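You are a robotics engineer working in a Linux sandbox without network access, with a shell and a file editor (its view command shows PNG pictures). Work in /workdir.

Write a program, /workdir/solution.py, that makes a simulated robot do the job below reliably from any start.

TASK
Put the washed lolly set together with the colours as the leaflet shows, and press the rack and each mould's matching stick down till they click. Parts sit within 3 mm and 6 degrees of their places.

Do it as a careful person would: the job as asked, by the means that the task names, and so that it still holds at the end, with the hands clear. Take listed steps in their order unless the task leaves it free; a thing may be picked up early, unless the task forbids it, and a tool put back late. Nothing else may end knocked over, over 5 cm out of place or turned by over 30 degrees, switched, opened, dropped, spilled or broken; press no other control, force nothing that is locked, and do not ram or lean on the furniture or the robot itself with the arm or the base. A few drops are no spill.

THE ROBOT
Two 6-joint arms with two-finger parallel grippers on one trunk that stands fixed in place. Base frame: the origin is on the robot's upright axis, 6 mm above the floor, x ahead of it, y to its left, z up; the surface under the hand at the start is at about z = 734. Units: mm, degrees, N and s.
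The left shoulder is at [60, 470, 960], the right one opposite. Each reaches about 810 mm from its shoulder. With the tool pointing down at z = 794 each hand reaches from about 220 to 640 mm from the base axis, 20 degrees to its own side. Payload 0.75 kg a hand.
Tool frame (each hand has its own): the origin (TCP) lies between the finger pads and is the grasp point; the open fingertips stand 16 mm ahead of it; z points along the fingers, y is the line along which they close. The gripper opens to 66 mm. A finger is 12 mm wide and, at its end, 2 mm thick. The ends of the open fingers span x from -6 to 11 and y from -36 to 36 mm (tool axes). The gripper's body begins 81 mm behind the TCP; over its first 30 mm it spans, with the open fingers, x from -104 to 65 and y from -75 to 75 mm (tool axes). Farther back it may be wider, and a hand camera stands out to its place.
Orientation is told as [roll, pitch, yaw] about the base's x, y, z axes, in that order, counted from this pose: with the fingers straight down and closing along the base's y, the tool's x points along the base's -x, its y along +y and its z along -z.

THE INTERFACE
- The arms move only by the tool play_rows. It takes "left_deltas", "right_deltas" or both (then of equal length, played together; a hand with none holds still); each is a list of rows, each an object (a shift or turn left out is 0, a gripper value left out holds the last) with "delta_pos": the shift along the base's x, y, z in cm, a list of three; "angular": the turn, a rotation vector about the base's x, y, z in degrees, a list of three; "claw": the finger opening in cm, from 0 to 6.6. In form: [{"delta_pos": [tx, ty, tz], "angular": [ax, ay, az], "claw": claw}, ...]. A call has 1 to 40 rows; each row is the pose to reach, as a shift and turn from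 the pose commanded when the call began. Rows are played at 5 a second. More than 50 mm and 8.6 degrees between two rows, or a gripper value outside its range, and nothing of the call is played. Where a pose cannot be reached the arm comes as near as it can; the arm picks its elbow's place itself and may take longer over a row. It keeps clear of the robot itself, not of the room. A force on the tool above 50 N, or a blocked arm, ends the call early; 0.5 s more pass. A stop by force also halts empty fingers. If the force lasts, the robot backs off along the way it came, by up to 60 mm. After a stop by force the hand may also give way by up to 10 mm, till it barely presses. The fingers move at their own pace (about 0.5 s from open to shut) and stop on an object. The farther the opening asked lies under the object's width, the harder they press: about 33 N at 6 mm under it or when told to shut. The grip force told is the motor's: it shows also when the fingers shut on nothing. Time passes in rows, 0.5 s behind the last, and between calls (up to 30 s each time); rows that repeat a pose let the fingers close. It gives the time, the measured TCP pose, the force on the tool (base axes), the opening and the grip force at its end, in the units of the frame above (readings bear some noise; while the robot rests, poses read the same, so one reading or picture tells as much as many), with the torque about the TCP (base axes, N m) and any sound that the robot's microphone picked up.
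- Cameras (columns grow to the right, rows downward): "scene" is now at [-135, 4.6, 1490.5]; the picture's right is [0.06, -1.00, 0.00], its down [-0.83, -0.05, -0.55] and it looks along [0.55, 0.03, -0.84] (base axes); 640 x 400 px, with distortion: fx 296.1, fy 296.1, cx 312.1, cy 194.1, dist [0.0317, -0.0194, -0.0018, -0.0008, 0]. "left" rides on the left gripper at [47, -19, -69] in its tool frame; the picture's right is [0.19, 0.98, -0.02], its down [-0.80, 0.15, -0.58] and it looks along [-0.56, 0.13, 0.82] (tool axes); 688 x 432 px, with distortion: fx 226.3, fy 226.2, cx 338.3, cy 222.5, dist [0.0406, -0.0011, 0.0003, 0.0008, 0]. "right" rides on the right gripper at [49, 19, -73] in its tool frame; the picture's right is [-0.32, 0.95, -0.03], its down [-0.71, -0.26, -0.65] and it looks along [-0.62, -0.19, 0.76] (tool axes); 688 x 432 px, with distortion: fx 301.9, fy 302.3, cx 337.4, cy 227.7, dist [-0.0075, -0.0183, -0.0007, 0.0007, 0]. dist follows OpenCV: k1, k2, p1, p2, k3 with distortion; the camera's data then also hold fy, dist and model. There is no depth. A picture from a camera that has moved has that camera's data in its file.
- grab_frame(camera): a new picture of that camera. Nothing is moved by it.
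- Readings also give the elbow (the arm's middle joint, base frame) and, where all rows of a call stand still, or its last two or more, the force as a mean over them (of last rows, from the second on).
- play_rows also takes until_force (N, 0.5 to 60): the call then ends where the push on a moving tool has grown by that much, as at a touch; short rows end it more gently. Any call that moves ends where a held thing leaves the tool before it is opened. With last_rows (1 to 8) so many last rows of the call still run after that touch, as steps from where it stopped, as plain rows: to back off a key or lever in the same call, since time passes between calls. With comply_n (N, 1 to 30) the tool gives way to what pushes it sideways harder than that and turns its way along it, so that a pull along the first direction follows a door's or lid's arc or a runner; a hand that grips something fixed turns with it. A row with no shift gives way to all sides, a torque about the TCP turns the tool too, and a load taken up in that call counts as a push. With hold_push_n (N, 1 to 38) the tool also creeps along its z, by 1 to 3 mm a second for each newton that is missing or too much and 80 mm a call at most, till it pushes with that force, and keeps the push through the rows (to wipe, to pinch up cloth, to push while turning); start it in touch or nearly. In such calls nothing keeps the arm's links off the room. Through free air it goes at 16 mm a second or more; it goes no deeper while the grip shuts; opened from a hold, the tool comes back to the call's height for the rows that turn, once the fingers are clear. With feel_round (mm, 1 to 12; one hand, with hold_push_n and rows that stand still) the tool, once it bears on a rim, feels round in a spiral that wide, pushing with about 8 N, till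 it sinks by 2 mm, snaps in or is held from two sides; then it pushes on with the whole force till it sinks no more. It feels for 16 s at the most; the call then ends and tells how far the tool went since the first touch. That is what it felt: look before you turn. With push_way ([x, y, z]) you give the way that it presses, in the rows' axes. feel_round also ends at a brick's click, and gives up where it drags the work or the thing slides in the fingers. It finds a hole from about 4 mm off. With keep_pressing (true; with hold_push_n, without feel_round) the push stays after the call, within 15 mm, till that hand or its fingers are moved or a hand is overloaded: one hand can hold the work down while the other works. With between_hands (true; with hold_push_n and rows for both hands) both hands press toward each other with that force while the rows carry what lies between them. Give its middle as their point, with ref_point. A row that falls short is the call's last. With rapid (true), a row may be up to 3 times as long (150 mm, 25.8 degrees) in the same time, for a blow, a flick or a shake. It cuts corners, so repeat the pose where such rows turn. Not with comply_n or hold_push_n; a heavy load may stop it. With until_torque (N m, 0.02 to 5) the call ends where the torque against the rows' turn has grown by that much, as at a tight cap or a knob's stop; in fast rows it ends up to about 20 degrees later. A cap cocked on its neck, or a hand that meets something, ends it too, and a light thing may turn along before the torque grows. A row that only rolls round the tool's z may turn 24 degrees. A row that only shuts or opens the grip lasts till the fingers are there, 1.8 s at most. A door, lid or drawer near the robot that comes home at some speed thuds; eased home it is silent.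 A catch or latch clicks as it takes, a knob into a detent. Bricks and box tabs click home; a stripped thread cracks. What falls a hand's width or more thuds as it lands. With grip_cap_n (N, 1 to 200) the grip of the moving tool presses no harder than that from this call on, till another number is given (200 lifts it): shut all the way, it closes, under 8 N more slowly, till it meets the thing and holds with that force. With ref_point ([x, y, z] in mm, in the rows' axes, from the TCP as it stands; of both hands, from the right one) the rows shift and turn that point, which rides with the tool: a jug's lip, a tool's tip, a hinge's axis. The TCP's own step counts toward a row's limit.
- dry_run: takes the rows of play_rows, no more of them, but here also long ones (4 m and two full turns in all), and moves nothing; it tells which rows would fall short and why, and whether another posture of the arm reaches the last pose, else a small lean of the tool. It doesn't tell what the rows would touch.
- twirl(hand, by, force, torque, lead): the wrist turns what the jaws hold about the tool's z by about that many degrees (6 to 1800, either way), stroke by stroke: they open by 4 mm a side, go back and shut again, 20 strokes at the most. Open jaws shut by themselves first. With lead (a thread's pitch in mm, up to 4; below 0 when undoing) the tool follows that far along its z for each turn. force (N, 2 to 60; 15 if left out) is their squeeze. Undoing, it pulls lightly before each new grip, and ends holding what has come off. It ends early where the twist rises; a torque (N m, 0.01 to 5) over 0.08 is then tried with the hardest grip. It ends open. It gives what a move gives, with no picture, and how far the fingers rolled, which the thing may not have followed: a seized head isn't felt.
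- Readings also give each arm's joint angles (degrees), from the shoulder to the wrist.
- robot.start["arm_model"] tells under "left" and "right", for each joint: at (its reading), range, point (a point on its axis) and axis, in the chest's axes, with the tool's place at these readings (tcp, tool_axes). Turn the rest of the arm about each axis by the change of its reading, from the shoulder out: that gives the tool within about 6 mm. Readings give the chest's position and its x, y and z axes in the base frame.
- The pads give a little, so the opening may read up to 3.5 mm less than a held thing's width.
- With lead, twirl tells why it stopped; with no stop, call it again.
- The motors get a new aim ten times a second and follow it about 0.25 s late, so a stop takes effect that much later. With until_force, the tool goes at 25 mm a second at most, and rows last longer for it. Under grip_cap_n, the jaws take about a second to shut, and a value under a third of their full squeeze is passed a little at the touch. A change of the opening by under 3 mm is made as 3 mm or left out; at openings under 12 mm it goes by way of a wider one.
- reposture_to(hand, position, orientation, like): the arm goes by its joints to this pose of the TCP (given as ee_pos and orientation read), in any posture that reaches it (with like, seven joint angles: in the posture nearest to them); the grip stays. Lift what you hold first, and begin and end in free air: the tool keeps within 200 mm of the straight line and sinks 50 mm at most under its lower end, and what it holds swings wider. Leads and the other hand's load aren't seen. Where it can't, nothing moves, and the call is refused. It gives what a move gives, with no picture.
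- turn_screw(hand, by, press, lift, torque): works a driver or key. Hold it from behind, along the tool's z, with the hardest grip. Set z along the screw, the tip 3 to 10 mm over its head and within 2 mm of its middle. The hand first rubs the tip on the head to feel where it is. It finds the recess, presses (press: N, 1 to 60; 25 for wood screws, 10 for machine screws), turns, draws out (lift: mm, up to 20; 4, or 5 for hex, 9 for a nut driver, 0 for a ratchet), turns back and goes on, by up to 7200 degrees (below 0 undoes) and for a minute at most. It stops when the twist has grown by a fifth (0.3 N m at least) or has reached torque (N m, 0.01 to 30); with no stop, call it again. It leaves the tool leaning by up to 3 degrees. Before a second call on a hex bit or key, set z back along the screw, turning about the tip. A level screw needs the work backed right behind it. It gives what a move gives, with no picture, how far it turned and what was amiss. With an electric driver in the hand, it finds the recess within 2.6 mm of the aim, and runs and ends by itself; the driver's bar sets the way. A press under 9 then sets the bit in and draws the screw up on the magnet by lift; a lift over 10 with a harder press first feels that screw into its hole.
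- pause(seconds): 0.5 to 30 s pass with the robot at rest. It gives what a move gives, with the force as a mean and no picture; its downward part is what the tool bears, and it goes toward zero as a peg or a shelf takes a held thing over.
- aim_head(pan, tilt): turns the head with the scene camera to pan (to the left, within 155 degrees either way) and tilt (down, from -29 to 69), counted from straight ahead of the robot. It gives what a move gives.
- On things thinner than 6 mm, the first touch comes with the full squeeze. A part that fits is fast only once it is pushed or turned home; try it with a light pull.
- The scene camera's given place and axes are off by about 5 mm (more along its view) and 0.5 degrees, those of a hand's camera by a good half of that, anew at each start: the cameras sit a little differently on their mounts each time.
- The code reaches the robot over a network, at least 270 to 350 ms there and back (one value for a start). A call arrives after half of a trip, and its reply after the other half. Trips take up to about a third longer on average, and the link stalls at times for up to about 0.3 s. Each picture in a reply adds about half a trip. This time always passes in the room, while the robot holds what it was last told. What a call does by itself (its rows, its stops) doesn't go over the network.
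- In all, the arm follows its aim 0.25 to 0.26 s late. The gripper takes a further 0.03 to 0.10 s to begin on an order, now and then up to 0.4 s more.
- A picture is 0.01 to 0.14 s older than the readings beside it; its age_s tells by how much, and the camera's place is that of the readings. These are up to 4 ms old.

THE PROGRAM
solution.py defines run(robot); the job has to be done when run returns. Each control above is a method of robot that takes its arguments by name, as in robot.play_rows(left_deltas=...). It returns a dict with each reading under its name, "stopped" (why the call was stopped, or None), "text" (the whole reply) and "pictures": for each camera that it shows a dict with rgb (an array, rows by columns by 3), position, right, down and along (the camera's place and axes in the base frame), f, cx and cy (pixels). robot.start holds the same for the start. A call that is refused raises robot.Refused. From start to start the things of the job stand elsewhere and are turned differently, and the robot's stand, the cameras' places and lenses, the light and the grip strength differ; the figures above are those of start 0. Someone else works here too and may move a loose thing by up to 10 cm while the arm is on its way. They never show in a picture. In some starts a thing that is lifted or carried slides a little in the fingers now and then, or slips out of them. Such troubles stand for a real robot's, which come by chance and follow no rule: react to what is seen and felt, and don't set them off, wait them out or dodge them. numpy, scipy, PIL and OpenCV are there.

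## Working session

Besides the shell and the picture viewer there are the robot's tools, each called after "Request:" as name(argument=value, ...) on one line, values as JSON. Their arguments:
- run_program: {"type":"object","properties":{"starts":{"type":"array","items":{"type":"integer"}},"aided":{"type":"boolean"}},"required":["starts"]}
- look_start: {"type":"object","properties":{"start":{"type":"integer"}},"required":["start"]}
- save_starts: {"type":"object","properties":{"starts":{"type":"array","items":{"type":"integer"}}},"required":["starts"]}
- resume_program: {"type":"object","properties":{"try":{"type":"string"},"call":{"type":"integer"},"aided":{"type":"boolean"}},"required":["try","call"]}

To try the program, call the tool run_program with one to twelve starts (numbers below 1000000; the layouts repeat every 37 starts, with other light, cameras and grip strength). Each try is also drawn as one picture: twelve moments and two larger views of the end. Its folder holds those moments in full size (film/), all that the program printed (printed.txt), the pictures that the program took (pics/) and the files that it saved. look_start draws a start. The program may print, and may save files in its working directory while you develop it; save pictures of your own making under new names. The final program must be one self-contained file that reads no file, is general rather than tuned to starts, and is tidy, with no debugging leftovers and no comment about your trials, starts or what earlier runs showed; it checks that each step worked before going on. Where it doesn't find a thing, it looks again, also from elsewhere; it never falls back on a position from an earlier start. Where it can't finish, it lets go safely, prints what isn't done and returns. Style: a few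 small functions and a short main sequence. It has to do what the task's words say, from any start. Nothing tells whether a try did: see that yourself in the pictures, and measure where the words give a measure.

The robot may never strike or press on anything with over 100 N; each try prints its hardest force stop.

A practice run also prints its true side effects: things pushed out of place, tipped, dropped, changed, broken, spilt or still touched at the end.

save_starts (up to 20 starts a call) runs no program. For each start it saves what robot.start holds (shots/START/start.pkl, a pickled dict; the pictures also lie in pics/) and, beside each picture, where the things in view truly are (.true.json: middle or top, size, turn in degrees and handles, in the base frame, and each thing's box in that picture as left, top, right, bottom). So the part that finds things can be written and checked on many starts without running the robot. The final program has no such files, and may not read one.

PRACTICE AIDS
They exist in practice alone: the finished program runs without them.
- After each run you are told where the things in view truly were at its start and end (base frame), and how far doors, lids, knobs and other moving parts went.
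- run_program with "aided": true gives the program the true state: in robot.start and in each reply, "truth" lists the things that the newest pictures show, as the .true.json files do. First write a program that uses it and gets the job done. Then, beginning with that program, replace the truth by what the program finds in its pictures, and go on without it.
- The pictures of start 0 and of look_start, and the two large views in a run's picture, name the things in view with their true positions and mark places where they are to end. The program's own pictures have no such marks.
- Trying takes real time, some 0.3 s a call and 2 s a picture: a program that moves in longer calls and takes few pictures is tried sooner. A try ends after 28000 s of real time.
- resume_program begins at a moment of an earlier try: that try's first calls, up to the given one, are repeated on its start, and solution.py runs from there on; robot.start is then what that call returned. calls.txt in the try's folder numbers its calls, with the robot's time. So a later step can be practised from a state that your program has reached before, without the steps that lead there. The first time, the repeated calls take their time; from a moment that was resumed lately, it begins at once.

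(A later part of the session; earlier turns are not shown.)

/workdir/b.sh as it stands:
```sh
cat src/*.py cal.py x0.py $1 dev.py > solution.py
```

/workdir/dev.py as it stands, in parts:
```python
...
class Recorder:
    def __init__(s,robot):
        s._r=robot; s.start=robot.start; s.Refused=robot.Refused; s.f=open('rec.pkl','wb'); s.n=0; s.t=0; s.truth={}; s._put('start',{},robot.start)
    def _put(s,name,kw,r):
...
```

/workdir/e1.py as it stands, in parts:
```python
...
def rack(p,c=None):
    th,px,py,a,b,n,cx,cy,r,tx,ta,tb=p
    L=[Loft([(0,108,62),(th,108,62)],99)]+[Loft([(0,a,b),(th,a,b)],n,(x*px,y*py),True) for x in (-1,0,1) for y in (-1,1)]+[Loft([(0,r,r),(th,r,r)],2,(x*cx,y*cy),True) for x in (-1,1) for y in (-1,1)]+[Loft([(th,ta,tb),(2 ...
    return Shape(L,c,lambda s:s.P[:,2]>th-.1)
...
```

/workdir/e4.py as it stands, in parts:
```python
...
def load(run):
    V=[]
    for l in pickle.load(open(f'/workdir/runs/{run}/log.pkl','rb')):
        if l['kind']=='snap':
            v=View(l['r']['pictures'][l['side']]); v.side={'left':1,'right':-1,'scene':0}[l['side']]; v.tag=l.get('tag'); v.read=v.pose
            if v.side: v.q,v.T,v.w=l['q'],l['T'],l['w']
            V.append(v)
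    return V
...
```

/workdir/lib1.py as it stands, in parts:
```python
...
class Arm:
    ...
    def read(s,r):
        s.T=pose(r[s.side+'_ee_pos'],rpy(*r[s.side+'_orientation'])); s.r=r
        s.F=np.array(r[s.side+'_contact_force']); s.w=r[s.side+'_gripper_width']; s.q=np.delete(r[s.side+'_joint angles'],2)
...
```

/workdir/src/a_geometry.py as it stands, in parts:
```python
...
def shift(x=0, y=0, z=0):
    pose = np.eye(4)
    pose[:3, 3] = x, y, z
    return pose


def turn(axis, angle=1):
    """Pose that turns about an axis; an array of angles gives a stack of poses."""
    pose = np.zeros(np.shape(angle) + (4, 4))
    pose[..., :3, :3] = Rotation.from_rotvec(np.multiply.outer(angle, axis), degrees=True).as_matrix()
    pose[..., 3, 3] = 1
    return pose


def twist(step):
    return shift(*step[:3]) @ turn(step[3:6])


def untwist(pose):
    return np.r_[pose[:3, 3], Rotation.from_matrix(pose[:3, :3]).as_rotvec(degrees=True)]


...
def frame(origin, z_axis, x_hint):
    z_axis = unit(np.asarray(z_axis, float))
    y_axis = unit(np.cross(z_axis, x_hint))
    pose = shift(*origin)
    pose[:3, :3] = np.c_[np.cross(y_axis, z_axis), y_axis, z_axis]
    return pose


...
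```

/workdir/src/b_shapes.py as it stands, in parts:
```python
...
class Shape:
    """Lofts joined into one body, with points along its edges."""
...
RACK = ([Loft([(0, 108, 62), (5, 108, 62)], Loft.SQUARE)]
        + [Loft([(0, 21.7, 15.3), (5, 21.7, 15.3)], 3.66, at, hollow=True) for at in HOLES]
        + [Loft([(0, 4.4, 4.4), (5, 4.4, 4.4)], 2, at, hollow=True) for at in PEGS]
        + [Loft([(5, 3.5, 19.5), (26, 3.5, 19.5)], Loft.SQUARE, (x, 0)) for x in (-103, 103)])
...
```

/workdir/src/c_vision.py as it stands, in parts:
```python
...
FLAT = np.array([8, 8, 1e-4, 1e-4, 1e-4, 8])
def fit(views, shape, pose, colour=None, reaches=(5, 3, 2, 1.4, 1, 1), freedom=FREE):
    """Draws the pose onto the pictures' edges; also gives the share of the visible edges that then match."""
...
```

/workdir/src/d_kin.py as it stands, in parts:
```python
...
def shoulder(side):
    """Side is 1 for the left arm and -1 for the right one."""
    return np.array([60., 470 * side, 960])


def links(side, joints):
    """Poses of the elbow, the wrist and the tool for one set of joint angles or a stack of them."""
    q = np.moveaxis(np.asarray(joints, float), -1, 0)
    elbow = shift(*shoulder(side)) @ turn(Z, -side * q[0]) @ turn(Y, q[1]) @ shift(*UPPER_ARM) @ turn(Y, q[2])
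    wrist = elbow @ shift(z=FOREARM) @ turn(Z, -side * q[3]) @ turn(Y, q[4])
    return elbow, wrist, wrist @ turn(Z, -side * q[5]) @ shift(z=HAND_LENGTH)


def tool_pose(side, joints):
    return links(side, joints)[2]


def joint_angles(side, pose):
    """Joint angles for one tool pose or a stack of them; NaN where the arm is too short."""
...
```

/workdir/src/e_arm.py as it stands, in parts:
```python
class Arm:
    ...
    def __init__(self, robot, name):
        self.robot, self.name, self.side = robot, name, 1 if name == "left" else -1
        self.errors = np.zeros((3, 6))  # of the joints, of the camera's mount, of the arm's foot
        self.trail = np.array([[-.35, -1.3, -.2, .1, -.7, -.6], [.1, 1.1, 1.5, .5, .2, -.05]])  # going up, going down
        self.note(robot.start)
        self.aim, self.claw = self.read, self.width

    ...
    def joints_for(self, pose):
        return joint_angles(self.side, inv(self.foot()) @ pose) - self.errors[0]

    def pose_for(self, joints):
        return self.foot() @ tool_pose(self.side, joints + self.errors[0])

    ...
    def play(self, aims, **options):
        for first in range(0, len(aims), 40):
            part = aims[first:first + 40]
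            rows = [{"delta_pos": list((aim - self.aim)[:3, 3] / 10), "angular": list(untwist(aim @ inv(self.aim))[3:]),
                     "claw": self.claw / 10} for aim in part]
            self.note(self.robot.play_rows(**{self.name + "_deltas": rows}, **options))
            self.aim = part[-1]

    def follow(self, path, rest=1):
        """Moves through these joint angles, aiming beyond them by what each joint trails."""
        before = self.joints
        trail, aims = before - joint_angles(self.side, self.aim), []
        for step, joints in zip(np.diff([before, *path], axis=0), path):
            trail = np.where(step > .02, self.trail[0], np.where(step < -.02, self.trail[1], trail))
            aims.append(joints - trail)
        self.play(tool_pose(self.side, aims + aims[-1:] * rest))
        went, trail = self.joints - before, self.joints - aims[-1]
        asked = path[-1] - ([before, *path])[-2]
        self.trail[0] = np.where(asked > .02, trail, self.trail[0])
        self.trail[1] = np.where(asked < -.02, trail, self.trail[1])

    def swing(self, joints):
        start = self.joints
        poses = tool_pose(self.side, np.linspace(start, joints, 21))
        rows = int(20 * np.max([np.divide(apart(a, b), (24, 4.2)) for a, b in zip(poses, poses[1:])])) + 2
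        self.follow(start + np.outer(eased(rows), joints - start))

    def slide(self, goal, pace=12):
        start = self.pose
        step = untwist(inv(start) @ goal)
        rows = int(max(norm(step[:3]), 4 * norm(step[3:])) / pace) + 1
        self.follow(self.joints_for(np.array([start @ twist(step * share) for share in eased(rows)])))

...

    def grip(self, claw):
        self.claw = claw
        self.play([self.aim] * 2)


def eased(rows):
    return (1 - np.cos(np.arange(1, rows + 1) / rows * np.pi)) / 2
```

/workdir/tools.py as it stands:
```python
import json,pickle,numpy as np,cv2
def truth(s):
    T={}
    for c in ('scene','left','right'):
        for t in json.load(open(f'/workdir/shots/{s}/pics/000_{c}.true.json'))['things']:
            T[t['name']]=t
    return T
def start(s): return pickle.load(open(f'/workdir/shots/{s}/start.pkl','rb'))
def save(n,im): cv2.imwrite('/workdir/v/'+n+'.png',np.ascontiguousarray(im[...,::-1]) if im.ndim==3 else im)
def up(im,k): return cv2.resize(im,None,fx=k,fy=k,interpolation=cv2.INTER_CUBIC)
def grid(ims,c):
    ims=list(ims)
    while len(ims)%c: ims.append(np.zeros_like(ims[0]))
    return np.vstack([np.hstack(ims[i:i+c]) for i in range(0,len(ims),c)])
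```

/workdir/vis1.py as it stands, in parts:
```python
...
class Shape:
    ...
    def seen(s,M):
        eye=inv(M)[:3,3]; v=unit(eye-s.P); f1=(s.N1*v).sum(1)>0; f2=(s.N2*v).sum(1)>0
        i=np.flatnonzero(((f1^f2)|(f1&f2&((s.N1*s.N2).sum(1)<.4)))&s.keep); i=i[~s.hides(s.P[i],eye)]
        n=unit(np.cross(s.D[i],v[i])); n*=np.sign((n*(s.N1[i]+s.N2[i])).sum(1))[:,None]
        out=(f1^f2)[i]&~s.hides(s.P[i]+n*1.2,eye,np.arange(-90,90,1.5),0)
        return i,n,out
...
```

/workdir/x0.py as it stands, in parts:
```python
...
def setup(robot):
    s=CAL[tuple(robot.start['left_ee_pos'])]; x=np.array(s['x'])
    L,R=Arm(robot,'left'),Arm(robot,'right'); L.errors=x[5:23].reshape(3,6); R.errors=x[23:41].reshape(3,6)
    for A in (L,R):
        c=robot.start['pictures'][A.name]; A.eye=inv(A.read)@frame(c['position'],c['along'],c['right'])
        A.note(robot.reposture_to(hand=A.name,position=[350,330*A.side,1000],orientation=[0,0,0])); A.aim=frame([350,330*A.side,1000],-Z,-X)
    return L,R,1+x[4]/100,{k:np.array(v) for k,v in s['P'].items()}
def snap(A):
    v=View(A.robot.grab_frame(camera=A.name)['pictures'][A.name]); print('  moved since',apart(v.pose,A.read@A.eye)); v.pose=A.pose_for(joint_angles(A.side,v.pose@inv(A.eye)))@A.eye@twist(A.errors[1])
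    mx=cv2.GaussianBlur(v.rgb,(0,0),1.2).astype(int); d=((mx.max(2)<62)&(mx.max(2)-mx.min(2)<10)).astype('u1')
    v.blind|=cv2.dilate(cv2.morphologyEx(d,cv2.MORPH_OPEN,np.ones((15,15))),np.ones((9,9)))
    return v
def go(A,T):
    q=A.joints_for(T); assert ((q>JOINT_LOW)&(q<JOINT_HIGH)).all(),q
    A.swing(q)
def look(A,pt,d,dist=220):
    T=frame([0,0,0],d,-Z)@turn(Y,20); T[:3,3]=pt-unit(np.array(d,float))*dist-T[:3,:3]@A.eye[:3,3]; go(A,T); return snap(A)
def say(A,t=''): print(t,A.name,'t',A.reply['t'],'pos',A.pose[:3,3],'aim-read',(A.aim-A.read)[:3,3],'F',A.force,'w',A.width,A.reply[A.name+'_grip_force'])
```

```bash
cd /workdir && python -c "
import numpy as np,glob
D=np.load(sorted(glob.glob('runs/*'))[-1]+'/D.npy'); D[:,3]*=-1
for d in D: print('%.1f %4.1f |'%tuple(d[:2]),*['%5.2f'%a for a in d[2:8]],'|',*['%.0f'%a for a in d[8:]])
"
```

```text
8.9  0.0 | -0.24 -0.54  0.24 -0.12  0.52  0.27 | -8 9 0
10.0  0.0 | -0.24 -0.56  0.19 -0.13  0.54  0.27 | -8 9 -0
11.0  0.0 | -0.24 -0.56  0.19 -0.13  0.54  0.27 | -8 9 -1
12.1  0.0 | -0.24 -0.56  0.19 -0.13  0.54  0.27 | -8 9 -1
13.1  0.0 | -0.24 -0.56  0.19 -0.13  0.54  0.27 | -8 9 -0
14.2  1.0 |  0.90 -0.51  0.70  0.52  0.87  0.91 | 4 -4 0
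15.2  1.0 |  0.92 -0.55  0.64  0.50  1.20  1.17 | 3 -2 -1
16.3  1.0 |  0.92 -0.55  0.64  0.50  1.20  1.17 | 2 -2 0
17.3  2.0 |  1.94 -0.53  1.68  1.41  1.77  2.06 | 9 -10 -2
18.4  2.0 |  1.95 -0.55  1.67  1.62  1.94  2.16 | 8 -9 -3
19.4  2.0 |  1.95 -0.55  1.67  1.62  1.94  2.16 | 9 -10 -2
20.5  2.2 |  2.04 -0.46  2.00  1.88  1.93  2.09 | 9 -10 -1
21.5  2.4 |  2.24 -0.39  1.96  2.12  2.36  2.24 | 8 -10 -2
22.6  2.5 |  2.32 -0.20  2.18  2.30  2.38  2.32 | 9 -10 -3
23.7  2.2 |  2.33 -0.17  2.25  2.31  2.33  2.32 | 1 -3 -4
24.7  2.0 |  2.21 -0.14  2.33  2.09  2.33  2.21 | 1 -1 -3
25.7  2.0 |  2.19 -0.14  2.33  2.09  2.33  2.19 | -1 -0 -2
27.1  2.0 |  2.19 -0.14  2.33  2.09  2.33  2.19 | -0 -0 -2
28.1  1.8 |  2.04 -0.22  2.06  1.80  2.43  2.13 | -4 4 -2
29.2  1.6 |  1.63 -0.17  2.13  1.80  1.73  1.32 | -0 0 -1
30.3  1.4 |  1.47 -0.15  2.19  1.65  1.41  1.20 | -1 0 -1
31.4  1.2 |  1.24 -0.22  1.86  1.58  1.47  0.96 | -5 6 -2
32.4  1.0 |  1.16 -0.18  1.75  1.07  1.28  0.95 | -6 5 -1
33.5  1.0 |  1.17 -0.20  1.73  1.07  1.29  0.96 | -6 5 -1
34.5  1.0 |  1.17 -0.20  1.73  1.07  1.29  0.96 | -5 5 -0
35.6  0.8 |  0.94 -0.22  1.30  1.03  1.38  0.80 | -5 5 -0
36.6  0.6 |  0.64 -0.14  1.43  0.99  1.01  0.38 | -6 7 -2
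37.7  0.4 |  0.55 -0.16  1.26  0.61  0.32  0.15 | -4 4 -0
38.8  0.2 |  0.28 -0.14  1.07  0.65  0.36 -0.10 | -8 8 -1
39.8  0.0 |  0.23 -0.31  0.81  0.17  0.10 -0.09 | -8 6 0
40.9 -0.2 | -0.13 -0.68  0.40  0.26 -0.01 -0.50 | -9 7 -1
41.9 -0.4 | -0.30 -1.10 -0.38 -0.23  0.13 -0.45 | -3 4 1
43.0 -1.0 | -0.97 -1.51 -0.77 -0.86 -0.27 -0.97 | -8 8 1
44.0 -1.0 | -0.99 -1.47 -0.69 -0.79 -0.39 -1.05 | -8 8 1
45.1 -1.0 | -0.99 -1.48 -0.71 -0.79 -0.38 -1.04 | -8 7 1
46.2 -0.5 | -0.80 -1.49 -0.73 -0.74 -0.48 -0.98 | 4 -3 2
47.4  0.0 | -0.27 -1.51 -0.59 -0.37  0.20 -0.46 | 5 -4 2
48.5  0.5 |  0.25 -1.55 -0.06  0.21  0.59  0.49 | 7 -6 -0
49.5  1.0 |  0.57 -1.51  0.84  0.89  0.81  0.56 | 8 -9 -4
50.6  1.0 |  0.59 -1.49  0.92  0.98  0.78  0.62 | 9 -9 -3
51.7  1.0 |  0.59 -1.49  0.92  0.98  0.78  0.62 | 9 -10 -2
52.7  1.5 |  1.20 -1.14  1.11  1.04  1.67  1.41 | 8 -10 -2
53.8  2.0 |  1.82 -0.82  1.63  1.64  1.89  1.81 | 9 -10 -2
54.9  2.0 |  1.83 -0.75  1.66  1.63  1.92  1.83 | 8 -10 -3
55.9  2.0 |  1.83 -0.75  1.66  1.63  1.92  1.83 | 10 -8 -2
61.6  0.0 |  0.07 -1.68 -0.31  0.14  0.19 -0.20 | 6 -2 -3
62.6  0.0 |  0.12 -1.63 -0.26  0.06  0.11 -0.11 | 6 -4 -3
63.7  0.0 |  0.12 -1.63 -0.26  0.06  0.11 -0.11 | 6 -4 -3
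64.7  0.0 |  0.12 -1.63 -0.26  0.06  0.11 -0.11 | 6 -4 -4
65.8  0.0 |  0.12 -1.63 -0.26  0.06  0.11 -0.11 | 6 -4 -3
66.9  1.0 |  0.59 -0.49  0.84  1.04  0.94  0.19 | 8 -3 -3
67.9  2.0 |  1.53  0.29  1.83  2.02  1.68  1.46 | 8 -4 -3
69.0  2.2 |  2.05  0.85  2.39  1.97  1.73  2.02 | 8 -3 -3
70.0  2.4 |  2.31  0.93  2.44  2.09  2.40  2.23 | 6 -2 -4
71.1  2.5 |  2.32  0.96  2.47  2.30  2.38  2.51 | 5 -1 -2
72.2  2.2 |  2.16  0.96  2.49  2.28  2.22  2.36 | 4 -2 -2
73.2  2.0 |  2.03  0.97  2.46  2.23  2.29  1.76 | -2 -0 -2
74.5  1.8 |  1.76  0.94  2.47  1.69  2.11  1.80 | -2 1 -2
75.5  1.6 |  1.62  0.98  2.17  1.75  2.11  1.53 | -5 2 -2
76.5  1.4 |  1.56  0.96  2.05  1.38  1.79  1.57 | -6 3 -2
77.6  1.2 |  1.17  0.94  1.94  1.44  1.11  1.03 | -4 0 0
78.6  1.0 |  1.09  0.88  1.57  1.34  1.21  1.11 | -7 3 -0
79.7  0.8 |  1.02  0.71  1.38  0.89  1.17  0.91 | -6 3 0
80.8  0.6 |  0.73  0.59  1.25  0.80  0.97  0.76 | -8 4 0
81.9  0.4 |  0.41  0.42  1.05  0.77  0.86  0.06 | -7 3 0
82.9  0.2 |  0.23  0.23  0.85  0.51  0.38 -0.17 | -5 2 2
84.0  0.0 |  0.05 -0.09  0.74  0.07  0.24 -0.08 | -6 3 1
85.0 -0.2 | -0.31 -0.15  0.67  0.06  0.09 -0.44 | -6 2 0
86.1 -0.4 | -0.46 -0.41  0.25 -0.02  0.05 -0.54 | -6 2 -0
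87.3 -1.0 | -0.97 -0.87 -0.07 -1.16 -0.91 -1.07 | -7 3 0
88.3 -0.5 | -0.77 -1.02 -0.23 -0.81 -0.61 -0.68 | -3 2 -1
89.4  0.0 | -0.33 -0.98  0.04 -0.37 -0.47 -0.10 | 5 -1 -1
90.4  0.5 |  0.29 -0.98  0.52  0.16 -0.08  0.10 | 6 -3 -2
91.7  1.0 |  0.62 -0.82  0.81  1.06  0.64  0.49 | 6 -3 -2
93.0  1.5 |  1.10 -0.42  1.15  1.62  1.25  0.95 | 6 -3 -3
94.0  2.0 |  1.85 -0.20  1.41  1.68  1.89  1.70 | 7 -4 -3
```

```bash
cd /workdir && cat > x2.py <<'E'
def run(robot):
    L,R,k,P=setup(robot); D=[]
    q0=joint_angles(1,frame([380,100,900],[0,-.3,-1],[-.3,1,0])); qa=joint_angles(1,L.aim)
    L.play(tool_pose(1,qa+np.outer(eased(24),q0-4-qa)));L.play(tool_pose(1,q0-4+np.outer(eased(6),np.ones(6)*4)))
    def rec(): D.append(np.r_[L.reply['t'],joint_angles(1,L.aim)-q0,L.joints-q0,(L.aim-T0)[:3,3],(L.read-T0)[:3,3],L.force])
    T0=L.aim; rec()
    for i in range(1,41): L.play([tool_pose(1,q0+i*.04)]); rec()
    for i in range(20): L.play([shift(x=.01)@L.aim]); rec()
    for i in range(20): L.play([shift(x=.5)@L.aim]); rec()
    for i in range(20): L.play([shift(x=3*(-1)**i)@L.aim]); rec()
    for i in range(20): L.play([shift(x=3)@L.aim]); rec()
    np.save('D.npy',D)
E
sh b.sh x2.py
```

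```text
(no output)
```

Request:
run_program(starts=[0], aided=true)

```text
start 0: the program ran to its end; ended at 140 s after 124 calls; force stops 0; side effects: none; picture: runs/009_start0/film.png
truly, at the start (base frame, mm): lolly stand middle [547.0, 101.0, 768.0], turned -96.0 degrees; yellow lolly mould middle [311.0, 298.0, 768.0], turned -173.0 degrees; green lolly mould middle [656.0, 429.0, 767.0], turned -172.0 degrees; red lolly mould middle [471.0, 340.0, 768.0], turned -12.0 degrees; purple lolly mould middle [407.0, 320.0, 768.0], turned -59.0 degrees; orange lolly mould middle [551.0, 265.0, 768.0], turned -140.0 degrees; blue lolly mould middle [632.0, 346.0, 768.0], turned -94.0 degrees; lolly rack middle [372.0, 148.0, 746.0], turned 99.0 degrees; yellow lolly stick middle [312.0, -110.0, 754.0], turned 40.0 degrees; green lolly stick middle [596.0, -132.0, 754.0], turned -38.0 degrees; red lolly stick middle [532.0, -94.0, 780.0], turned 54.0 degrees; purple lolly stick middle [605.0, -203.0, 752.0], turned -153.0 degrees; orange lolly stick middle [476.0, -191.0, 768.0], turned 13.0 degrees; blue lolly stick middle [343.0, -186.0, 754.0], turned -125.0 degrees; pump collar middle [400.0, 431.0, 750.0], turned 91.0 degrees; pump barrel middle [567.0, 517.0, 789.0], turned -117.0 degrees
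truly, at the end (base frame, mm): lolly stand middle [547.0, 101.0, 768.0], turned -96.0 degrees; yellow lolly mould middle [311.0, 298.0, 768.0], turned -173.0 degrees; green lolly mould middle [656.0, 429.0, 767.0], turned -172.0 degrees; red lolly mould middle [471.0, 340.0, 768.0], turned -12.0 degrees; purple lolly mould middle [407.0, 320.0, 768.0], turned -59.0 degrees; orange lolly mould middle [551.0, 265.0, 768.0], turned -140.0 degrees; blue lolly mould middle [632.0, 346.0, 768.0], turned -94.0 degrees; lolly rack middle [372.0, 148.0, 746.0], turned 99.0 degrees; yellow lolly stick middle [312.0, -110.0, 754.0], turned 40.0 degrees; green lolly stick middle [596.0, -132.0, 754.0], turned -38.0 degrees; red lolly stick middle [532.0, -94.0, 780.0], turned 54.0 degrees; purple lolly stick middle [605.0, -203.0, 752.0], turned -153.0 degrees; orange lolly stick middle [476.0, -191.0, 768.0], turned 13.0 degrees; blue lolly stick middle [343.0, -186.0, 754.0], turned -125.0 degrees; drive plate middle [403.0, -393.0, 762.0], turned -81.0 degrees; stick block middle [460.0, -134.0, 748.0], turned -89.0 degrees
real 61 cpu 0 ['']
```

```bash
cd /workdir && cat > plot.py <<'E'
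from tools import *
def plot(*ys,w=600,h=190,t=''):
    im=np.full((h,w,3),255,'u1'); lo=min(np.nanmin(y) for y in ys); hi=max(np.nanmax(y) for y in ys)+1e-9
    for y,c in zip(ys,[(0,0,255),(255,0,0),(0,150,0),(0,0,0)]):
        p=np.c_[np.linspace(5,w-5,len(y)),h-5-(np.array(y)-lo)/(hi-lo)*(h-10)].round().astype(int); cv2.polylines(im,[p],False,c,1,cv2.LINE_AA)
    cv2.putText(im,'%s %.2f..%.2f'%(t,lo,hi),(4,14),0,.45,(0,0,0),1,cv2.LINE_AA); im[-1]=im[:,-1]=0; return im
E
python -c "
from plot import *
import glob
D=np.load(sorted(glob.glob('runs/*'))[-1]+'/D.npy')
save('p',grid([x for j in range(6) for x in (plot(D[:101,1+j],D[:101,7+j],t=f'j{j+1}',h=150),plot(D[:,7+j]-D[:,1+j],h=150))],2))
print((D[101:,16:19]-D[101:,13:16]).round(1).T)
"
```

```text
[[-2.3 -2.9 -3.4 -3.5 -3.  -3.6 -3.3 -3.6 -3.5 -3.2 -3.3 -3.4 -3.5 -3.3
  -2.9 -3.1 -3.4 -3.2 -2.6 -3.1]
 [ 3.3  3.4  3.9  3.7  3.7  4.2  4.1  3.7  3.2  3.5  2.7  3.3  2.9  2.9
   2.1  3.3  2.4  2.3  2.6  2.3]
 [-5.9 -5.2 -5.3 -5.9 -5.8 -5.3 -5.9 -5.1 -5.1 -6.  -6.6 -6.  -5.9 -6.2
  -6.1 -5.9 -6.5 -6.7 -6.7 -6.4]]
```

View /workdir/v/p.png

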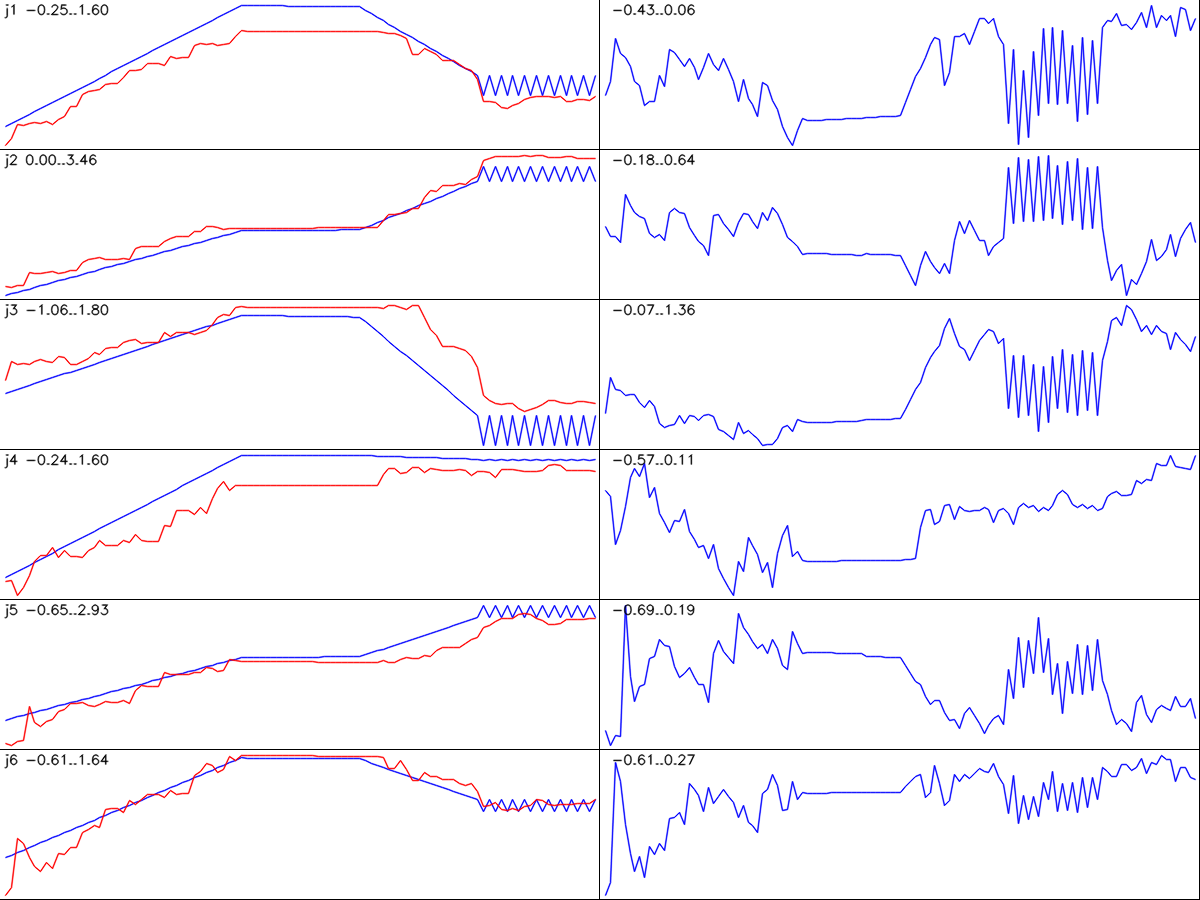

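```bash
cd /workdir && python -c "
from plot import *
from e4 import *
D=np.load('runs/009_start0/D.npy')
q0=joint_angles(1,frame([380,100,900],[0,-.3,-1],[-.3,1,0])); print(q0)
A=tool_pose(1,q0+D[:,1:7]); R=tool_pose(1,q0+D[:,7:13])
E=np.array([np.r_[(r-a)[:3,3],untwist(r@inv(a))[3:]] for a,r in zip(A,R)])
save('p',grid([plot(E[:,j],t='xyzabc'[j],h=150) for j in (0,3,1,4,2,5)],2))
for sl in (slice(4,41),slice(104,121)):
  d=np.diff(E[sl],axis=0); print(d.std(0)); d=np.diff((D[:,7:13]-D[:,1:7])[sl],axis=0); print(d.std(0)); print(np.corrcoef(d.T))
"
```

```text
[ 44.33  23.18  90.61  14.49  55.25 -35.42]
[0.54 0.49 0.65 0.13 0.15 0.06]
[0.05 0.07 0.07 0.09 0.13 0.11]
[[ 1.    0.24 -0.19 -0.44 -0.04  0.61]
 [ 0.24  1.   -0.12  0.05  0.47  0.1 ]
 [-0.19 -0.12  1.    0.43 -0.04 -0.17]
 [-0.44  0.05  0.43  1.   -0.26 -0.75]
 [-0.04  0.47 -0.04 -0.26  1.    0.3 ]
 [ 0.61  0.1  -0.17 -0.75  0.3   1.  ]]
[0.34 0.55 0.46 0.04 0.03 0.04]
[0.05 0.09 0.11 0.04 0.08 0.06]
[[ 1.    0.35 -0.35  0.02 -0.31  0.73]
 [ 0.35  1.   -0.82 -0.21 -0.25  0.36]
 [-0.35 -0.82  1.    0.02 -0.22 -0.53]
 [ 0.02 -0.21  0.02  1.    0.03  0.04]
 [-0.31 -0.25 -0.22  0.03  1.   -0.01]
 [ 0.73  0.36 -0.53  0.04 -0.01  1.  ]]
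```

View /workdir/v/p.png

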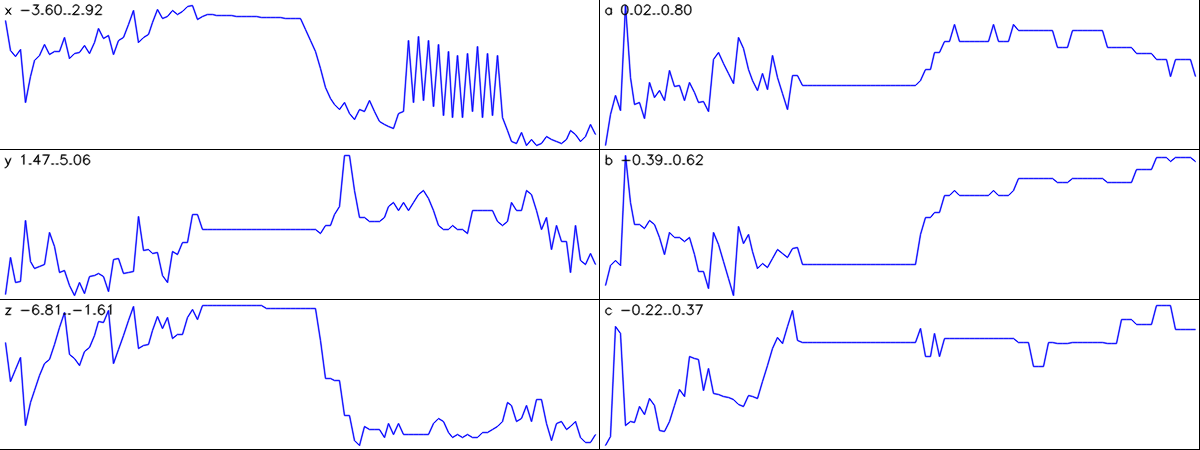

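```bash
cd /workdir && python -c "
from e4 import *
for s in (0,13):
  V=load(f'006_start{s}'); st=start(s)
  for side,n in ((1,'left'),(-1,'right')):
    E=np.array([untwist(inv(v.T)@v.read) for v in V if v.side==side]); print(np.median(E,0),1.48*np.median(abs(E-np.median(E,0)),0),E.std(0))
    T=shift(*st[n+'_ee_pos']); T[:3,:3]=Rotation.from_euler('xyz',st[n+'_orientation'],True).as_matrix()*(-1,1,-1); c=st['pictures'][n]; print(untwist(inv(T)@frame(c['position'],c['along'],c['right'])))
print({k:v for k,v in c.items() if k!='rgb'})
f=open('runs/007_start0/rec.pkl','rb')
while 1:
    try: n,kw,r,i=pickle.load(f)
    except EOFError: break
    if n!='grab_frame': last=r
    for n,c in r['pictures'].items():
        if n=='scene': continue
        T=shift(*last[n+'_ee_pos']); T[:3,:3]=Rotation.from_euler('xyz',last[n+'_orientation'],True).as_matrix()*(-1,1,-1); print(i,n,untwist(inv(T)@frame(c['position'],c['along'],c['right'])),last[n+'_ee_pos'],c['position'])
"
```

```text
[ 47.11 -17.93 -68.47 -30.45 -23.25  76.48] [0.13 0.14 0.16 0.04 0.05 0.03] [0.25 0.12 0.18 0.04 0.04 0.03]
[ 47.44 -17.92 -68.45 -30.44 -23.23  76.48]
[ 49.21  19.03 -73.35 -29.   -37.25 103.79] [0.19 0.14 0.08 0.04 0.02 0.05] [0.15 0.16 0.21 0.04 0.03 0.04]
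[ 48.95  18.79 -73.38 -28.93 -37.22 103.77]
[ 46.45 -17.49 -69.15 -33.43 -26.54  75.26] [0.12 0.14 0.14 0.05 0.04 0.03] [0.18 0.17 0.17 0.04 0.04 0.05]
[ 46.35 -17.56 -68.97 -33.43 -26.52  75.21]
[ 54.47  12.96 -73.05 -28.43 -29.43 101.37] [0.19 0.22 0.19 0.05 0.04 0.04] [0.24 0.24 0.27 0.04 0.06 0.06]
[ 54.19  12.8  -72.89 -28.44 -29.4  101.35]
{'position': array([ 224.6,  -68.2, 1148.9]), 'right': array([0.24, 0.97, 0.05]), 'down': array([ 0.79, -0.23,  0.57]), 'along': array([ 0.57, -0.1 , -0.82]), 'f': 231.3, 'cx': 325.3, 'cy': 220.1, 'fy': 231.5, 'dist': array([-0.  ,  0.02, -0.  , -0.  ,  0.  ]), 'model': 'radial', 'age_s': 0.046}
0 right [ 48.95  18.79 -73.38 -28.93 -37.22 103.77] [277.8, -82.2, 1054.6] [ 229.2  -62.6 1128. ]
0 left [ 47.44 -17.92 -68.45 -30.44 -23.23  76.48] [434.3, 293.1, 1012.9] [ 387.7  274.7 1081.8]
24 right [ 49.26  19.28 -73.31 -29.07 -37.24 103.79] [344.2, 5.1, 925.5] [300.1 -61.9 967.2]
26 right [ 49.44  19.03 -73.3  -29.02 -37.25 103.79] [343.9, 5.4, 925.6] [300.1 -61.9 967.2]
37 right [ 49.4   19.1  -73.38 -28.92 -37.24 103.85] [476.4, -28.5, 926.4] [411.  -81.  960.4]
38 left [ 47.17 -18.11 -68.62 -30.49 -23.22  76.47] [553.9, 102.8, 826.9] [539.  175.5 868.8]
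41 right [ 49.36  19.1  -73.47 -28.98 -37.16 103.8 ] [476.5, -28.6, 926.3] [411.  -81.  960.4]
46 right [ 49.36  19.02 -73.36 -28.99 -37.16 103.79] [476.5, -28.6, 926.4] [411.1 -81.  960.4]
50 right [ 49.36  19.02 -73.36 -28.99 -37.16 103.79] [476.5, -28.6, 926.4] [411.1 -81.  960.4]
```

```bash
cd /workdir
python - <<'E'
s=open('src/e_arm.py').read()
s=s.replace("self.trail = np.array([[-.35, -1.3, -.2, .1, -.7, -.6], [.1, 1.1, 1.5, .5, .2, -.05]])  # going up, going down","self.trail, self.falling = np.zeros(6), np.zeros(6, bool)")
i=s.index('    def follow'); j=s.index('    def swing')
s=s[:i]+'''    def slack(self, joints):
        """How far each joint's aim has to turn back before the joint follows."""
        reach = norm((links(self.side, joints)[1][:3, 3] - shoulder(self.side))[:2])
        return np.array([.22, .0046 * reach, .85, .2, .4, .15])

    def follow(self, path, touching=False, **options):
        """Moves through these joint angles, aiming beyond them by what each joint trails."""
        aims, last = [], self.joints
        for joints in path:
            going = np.abs(joints - last) > .03
            self.falling, last = np.where(going, joints < last, self.falling), np.where(going, joints, last)
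            aims.append(joints - self.trail - self.falling * self.slack(joints))
        self.play(tool_pose(self.side, aims + aims[-1:]), **options)
        if not touching and not self.reply["stopped"]:
            self.trail += self.joints - path[-1]

'''+s[j:]
i=s.index('    def slide'); j=s.index('    def grip')
s=s[:i]+'''    def slide(self, goal, pace=12, **options):
        start = self.pose
        step = untwist(inv(start) @ goal)
        rows = int(max(norm(step[:3]), 4 * norm(step[3:])) / pace) + 1
        self.follow(self.joints_for(np.array([start @ twist(step * share) for share in eased(rows)])), **options)

    def settle(self, goal, point=np.eye(4), within=(.7, .7, 1.5, 1, 1, 1)):
        """Nudges the joints until a point that rides with the tool is at its goal; shuns turning stiff joints back."""
        def error(joints):
            pose = self.pose_for(joints) @ point
            return np.r_[(pose - goal)[:3, 3], untwist(pose @ inv(goal))[3:]] / within

        for _ in range(10):
            joints = self.joints
            miss = error(joints)
            print('   settle', miss * within, self.trail, self.falling * 1)
            if norm(miss) < 1:
                return True
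            slopes = np.array([error(joints + nudge) - miss for nudge in np.eye(6) / 100]) * 100
            cost = np.full(6, .5)
            for _ in range(3):
                step = -np.linalg.solve(slopes @ slopes.T + np.diag(cost), slopes @ miss)
                cost[((step < 0) != self.falling) & (np.abs(step) < .2 * self.slack(joints))] = 1e4
            self.follow([joints + .85 * step])
        return False

'''+s[j:]
s=s.replace('''            self.aim = part[-1]
''','''            self.aim = part[-1]
            if self.reply["stopped"]:
                self.aim = self.read
                break
''')
open('src/e_arm.py','w').write(s)
E
sed -i "s/ print('  moved since',apart(v.pose,A.read@A.eye));//" x0.py
cat > x1.py <<'E'
def run(robot):
    L,R,k,P=setup(robot); rack=P['rack']; stand=P['stand']@turn(Z,180); sh=Shape(RACK,k,4); a=np.radians(15)
    G=frame([103*k,0,9],[0,-np.sin(a),-np.cos(a)],Y)@shift(z=-16)
    L.claw=30; go(L,shift(z=60)@rack@G); say(L); L.slide(shift(z=20)@rack@G); L.settle(shift(z=20)@rack@G); say(L)
    L.slide(rack@G,6); L.settle(rack@G); say(L); L.grip(0); say(L,'shut'); H=inv(L.pose)@rack
    v=look(R,rack[:3,3]+[0,0,50],[.3,1,-.9],300); print('seen',untwist(inv(rack)@fit([v],sh,rack)[0]))
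    def held(A):
        v=snap(A); Q,sc=max((fit([v],sh,L.pose@turn(X,b)@H,None,(8,8,5,3,2,1,1)) for b in (0,-3,3,-6,6)),key=lambda f:f[1]); print('held',untwist(inv(L.pose@H)@Q),sc); return inv(L.pose)@Q
    L.slide(shift(z=95)@rack@G); say(L,'lifted'); H=held(R)
    L.slide(stand@shift(z=90)@inv(H));  say(L)
    look(R,stand[:3,3]+[0,0,60],[.7,1,-.9],280); H=held(R); held(L)
    L.slide(stand@shift(z=74*k)@inv(H),5); L.settle(stand@shift(z=74*k),H,(.6,.6,1.5,.7,.7,.3))
    for z in (68,61,55,50,45,40):
        L.slide(stand@shift(z=z*k)@inv(H),4,touching=True); say(L,z); print(untwist(inv(stand)@L.pose@H))
        if z in (61,40): held(R)
    L.slide(stand@shift(z=61*k)@inv(H),touching=True); L.grip(30); L.slide(shift(z=60)@L.pose); v=snap(R); Q,sc=fit([v],sh,stand@shift(z=65*k)); print('end',untwist(inv(stand)@Q),sc)
E
sh b.sh x1.py
```

```text
(no output)
```

Request:
run_program(starts=[0], aided=true)

```text
start 0: the program ran to its end; ended at 57 s after 34 calls; force stops 0; side effects: none; picture: runs/010_start0/film.png
truly, at the start (base frame, mm): lolly stand middle [547.0, 101.0, 768.0], turned -96.0 degrees; yellow lolly mould middle [311.0, 298.0, 768.0], turned -173.0 degrees; green lolly mould middle [656.0, 429.0, 767.0], turned -172.0 degrees; red lolly mould middle [471.0, 340.0, 768.0], turned -12.0 degrees; purple lolly mould middle [407.0, 320.0, 768.0], turned -59.0 degrees; orange lolly mould middle [551.0, 265.0, 768.0], turned -140.0 degrees; blue lolly mould middle [632.0, 346.0, 768.0], turned -94.0 degrees; lolly rack middle [372.0, 148.0, 746.0], turned 99.0 degrees; yellow lolly stick middle [312.0, -110.0, 754.0], turned 40.0 degrees; green lolly stick middle [596.0, -132.0, 754.0], turned -38.0 degrees; red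 lolly stick middle [532.0, -94.0, 780.0], turned 54.0 degrees; purple lolly stick middle [605.0, -203.0, 752.0], turned -153.0 degrees; orange lolly stick middle [476.0, -191.0, 768.0], turned 13.0 degrees; blue lolly stick middle [343.0, -186.0, 754.0], turned -125.0 degrees; pump collar middle [400.0, 431.0, 750.0], turned 91.0 degrees; pump barrel middle [567.0, 517.0, 789.0], turned -117.0 degrees
truly, at the end (base frame, mm): lolly stand middle [547.0, 101.0, 768.0], turned -96.0 degrees; yellow lolly mould middle [311.0, 298.0, 768.0], turned -173.0 degrees; green lolly mould middle [656.0, 429.0, 767.0], turned -172.0 degrees; red lolly mould middle [471.0, 340.0, 768.0], turned -12.0 degrees; purple lolly mould middle [407.0, 320.0, 768.0], turned -59.0 degrees; orange lolly mould middle [551.0, 265.0, 768.0], turned -140.0 degrees; blue lolly mould middle [632.0, 346.0, 768.0], turned -94.0 degrees; lolly rack middle [357.0, 69.0, 746.0], turned 98.0 degrees; yellow lolly stick middle [312.0, -110.0, 754.0], turned 40.0 degrees; green lolly stick middle [596.0, -132.0, 754.0], turned -38.0 degrees; red lolly stick middle [532.0, -94.0, 780.0], turned 54.0 degrees; purple lolly stick middle [605.0, -203.0, 752.0], turned -153.0 degrees; orange lolly stick middle [476.0, -191.0, 768.0], turned 13.0 degrees; blue lolly stick middle [343.0, -186.0, 754.0], turned -125.0 degrees; stick block middle [460.0, -134.0, 748.0], turned -89.0 degrees; lolly set leaflet middle [772.0, 46.0, 867.0], turned -91.0 degrees
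real 33 cpu 2 ['end [ 0.18 -0.19 62.24 -0.65 -0.3   0.46] 0.471608832807571', '']
```

```bash
cd /workdir && cat $(ls -d runs/* | tail -1)/log.txt
```

```text
 left t 6.4 pos [346.78 247.36 818.03] aim-read [0.26 1.22 0.66] F [ 1.7 -0.6  4.9] w 29.9 0.1
   settle [-0.8   1.92 -0.78 -0.31  0.06 -0.43] [-0.09  0.13  0.24 -0.14 -0.75 -0.06] [1 0 0 1 1 0]
   settle [ 0.43  1.63  0.14 -0.31  0.02  0.08] [-0.28  0.07  0.25 -0.11 -0.62  0.02] [0 0 1 0 0 0]
   settle [-0.42 -0.15  0.04 -0.31  0.    0.08] [-0.17  0.05  0.29 -0.17 -0.64  0.34] [0 0 1 0 0 0]
 left t 10.7 pos [345.53 249.42 778.45] aim-read [ 4.58 -5.12  4.14] F [-5.2  5.6  2.4] w 29.9 0.0
   settle [ 1.7  -1.7   0.82  0.12 -0.07 -0.19] [-0.11  0.17 -0.24  0.04 -0.22 -0.09] [0 0 1 1 1 0]
   settle [ 0.53 -0.51 -0.45  0.2  -0.05 -0.07] [-0.07  0.25 -0.19 -0.44 -0.46  0.4 ] [0 0 0 1 1 0]
   settle [-1.72  1.72 -1.    0.69  0.55 -0.01] [-0.12  0.22 -0.1   0.34  0.03 -0.53] [0 0 0 0 0 0]
   settle [ 0.07 -0.19 -0.88  0.07  0.13  0.1 ] [-0.02  0.26 -0.15 -0.1   0.02  0.08] [1 0 0 0 1 0]
 left t 16.4 pos [346.02 249.38 757.52] aim-read [ 1.06 -0.17  1.28] F [-0.7 -1.5  3.3] w 29.9 0.0
shut left t 17.9 pos [346.23 249.18 757.37] aim-read [0.76 0.03 1.38] F [ 1.  -2.3  3. ] w 0.0 25.0
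seen [ 0.3  -1.14 -0.25  5.73 -2.28  1.65]
lifted left t 26.4 pos [347.93 249.59 852.56] aim-read [ 4.33 -4.55 15.55] F [ 1.1  0.8 -5.1] w 0.0 25.9
held [ 0.95  2.42  8.31 -1.39  3.94 -3.56] 0.3511326860841424
 left t 31.8 pos [542.82 200.91 845.68] aim-read [ 3.98 -0.39  8.17] F [-12.2   6.4  -0.5] w 0.0 25.8
held [-2.75  3.06 11.97 -2.5   6.45  0.64] 0.5105633802816901
held [-3.01  1.16  9.66  0.17  5.92 -0.8 ] 0.35454545454545455
   settle [-0.09  0.94  0.44 -0.22 -0.04  0.01] [-0.16  0.39 -0.09  0.08 -0.12  0.06] [0 0 1 1 0 0]
   settle [-0.27 -0.45 -0.46 -0.23 -0.05  0.01] [-0.12  0.45 -0.09  0.16 -0.18  0.1 ] [0 0 1 1 0 0]
68 left t 41.5 pos [552.27 201.52 824.48] aim-read [ 2.26 -1.87  5.75] F [-2.5  1.7  2.9] w 0.0 25.9
[-1.38 -2.43 69.6  -0.75  0.21 -0.34]
61 left t 43.2 pos [549.85 203.39 815.39] aim-read [ 0.72 -1.79  3.46] F [ 3.4 -1.6  2.5] w 0.0 25.7
[ 0.4   0.47 59.67 -0.04 -0.26 -0.36]
held [-2.2   0.68 10.57  0.65  5.67 -1.05] 0.4555735056542811
55 left t 45.4 pos [549.64 203.17 809.25] aim-read [1.99 0.29 3.71] F [ 2.3 -1.6  2.6] w 0.0 25.8
[ 0.08  0.45 53.9  -0.14 -0.05 -0.26]
50 left t 46.8 pos [549.37 203.28 804.09] aim-read [ 6.14 -2.28  8.52] F [-11.3   6.9   2.2] w 0.0 25.7
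[ 0.24  0.75 48.42  0.06 -0.23 -0.23]
45 left t 48.2 pos [549.66 203.85 798.67] aim-read [ 2.02 -0.43  4.57] F [ 1.8 -1.7  3.2] w 0.0 25.4
[ 0.78  0.8  43.19 -0.02 -0.12 -0.41]
40 left t 49.7 pos [551.02 202.4  794.81] aim-read [ 3.49 -3.46  7.95] F [-3.5  2.5  1.9] w 0.0 25.3
[-0.62 -1.   39.86 -0.33  0.18 -0.3 ]
held [-0.83  2.82 14.75 -2.47  1.91  2.44] 0.42788461538461536
end [ 0.18 -0.19 62.24 -0.65 -0.3   0.46] 0.471608832807571
```

```bash
cd /workdir && python -c "
from tools import *
import glob
f=sorted(glob.glob('runs/010_start0/film/*.png')); print(f[:3]); p=sorted(glob.glob('runs/010_start0/pics/*right.png'))
save('p',grid([cv2.resize(cv2.imread(x)[...,::-1],(640,400)) for x in f[:3]+p[1:2]],2))"; head -5 runs/010_start0/calls.txt | cut -c1-300
```

```text
['runs/010_start0/film/00_0s.png', 'runs/010_start0/film/01_6s.png', 'runs/010_start0/film/02_13s.png']
1 1.4 s reposture_to
2 3.2 s reposture_to
3 6.4 s play_rows
4 8.2 s play_rows
5 9.5 s play_rows
```

View /workdir/v/p.png

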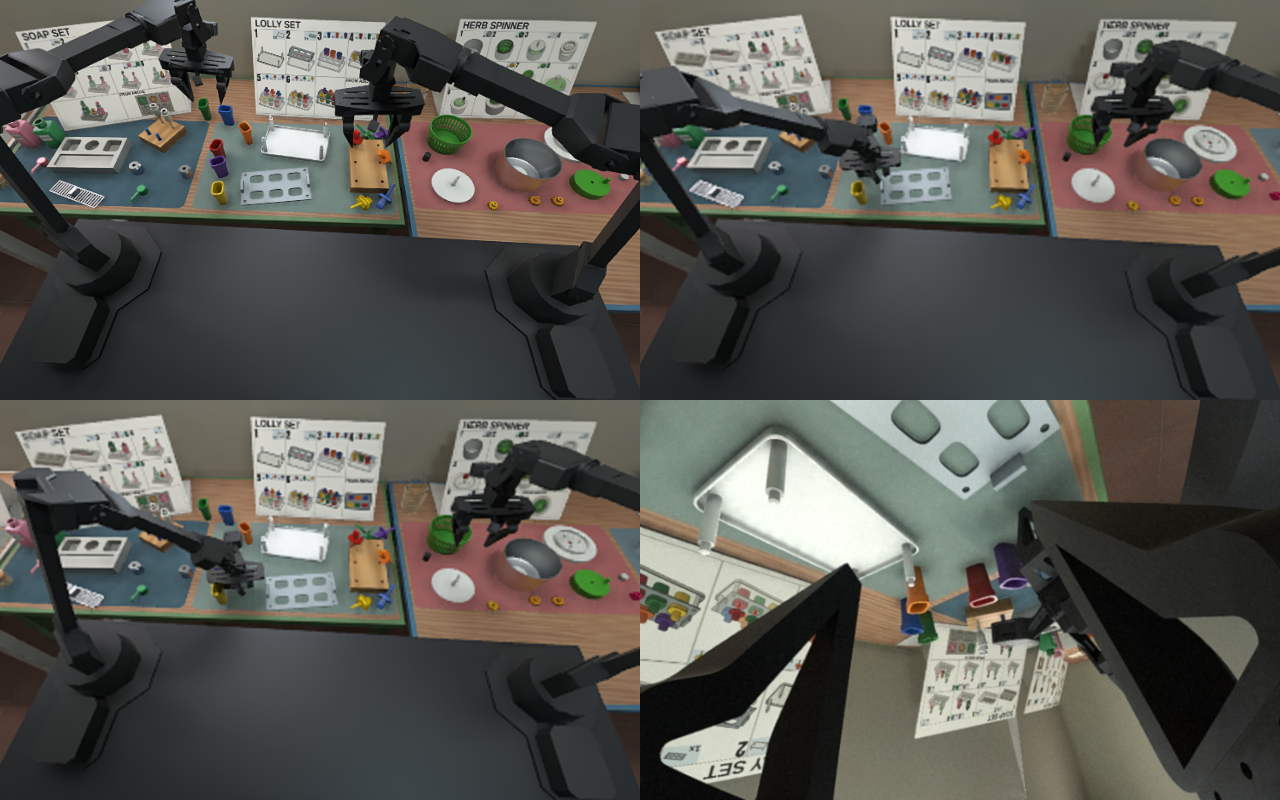

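```bash
cd /workdir
cat >> x0.py <<'E'
def track(robot,P,n):
    name=n.replace(' ',' lolly ') if ' ' in n else 'lolly '+n
    old=REC.seen.get(name) or [t for t in robot.start['truth'] if t['name']==name][0]; robot.grab_frame(camera='scene'); t=REC.seen[name]=REC.truth[name]
    d=norm(np.subtract(t['centre'],old['centre']))
    if d>4: P[n]=shift(*t['centre'])@turn(Z,t['yaw']-old['yaw'])@shift(*-np.array(old['centre']))@P[n]; print('MOVED',n,d)
    return d>4
E
sed -i 's/s.truth={};/s.truth={}; s.seen={};/' dev.py
python - <<'E'
s=open('x1.py').read()
s=s.replace("    L.slide(rack@G,6); L.settle","""    if track(robot,P,'rack'):
        rack=fit([look(R,P['rack'][:3,3],[.3,1,-1.5],300)],sh,P['rack'],freedom=FLAT)[0]; L.slide(shift(z=40)@L.pose); L.slide(shift(z=50)@rack@G); L.slide(shift(z=20)@rack@G)
    L.slide(rack@G,6); L.settle""")
open('x1.py','w').write(s)
E
sh b.sh x1.py
```

```text
(no output)
```

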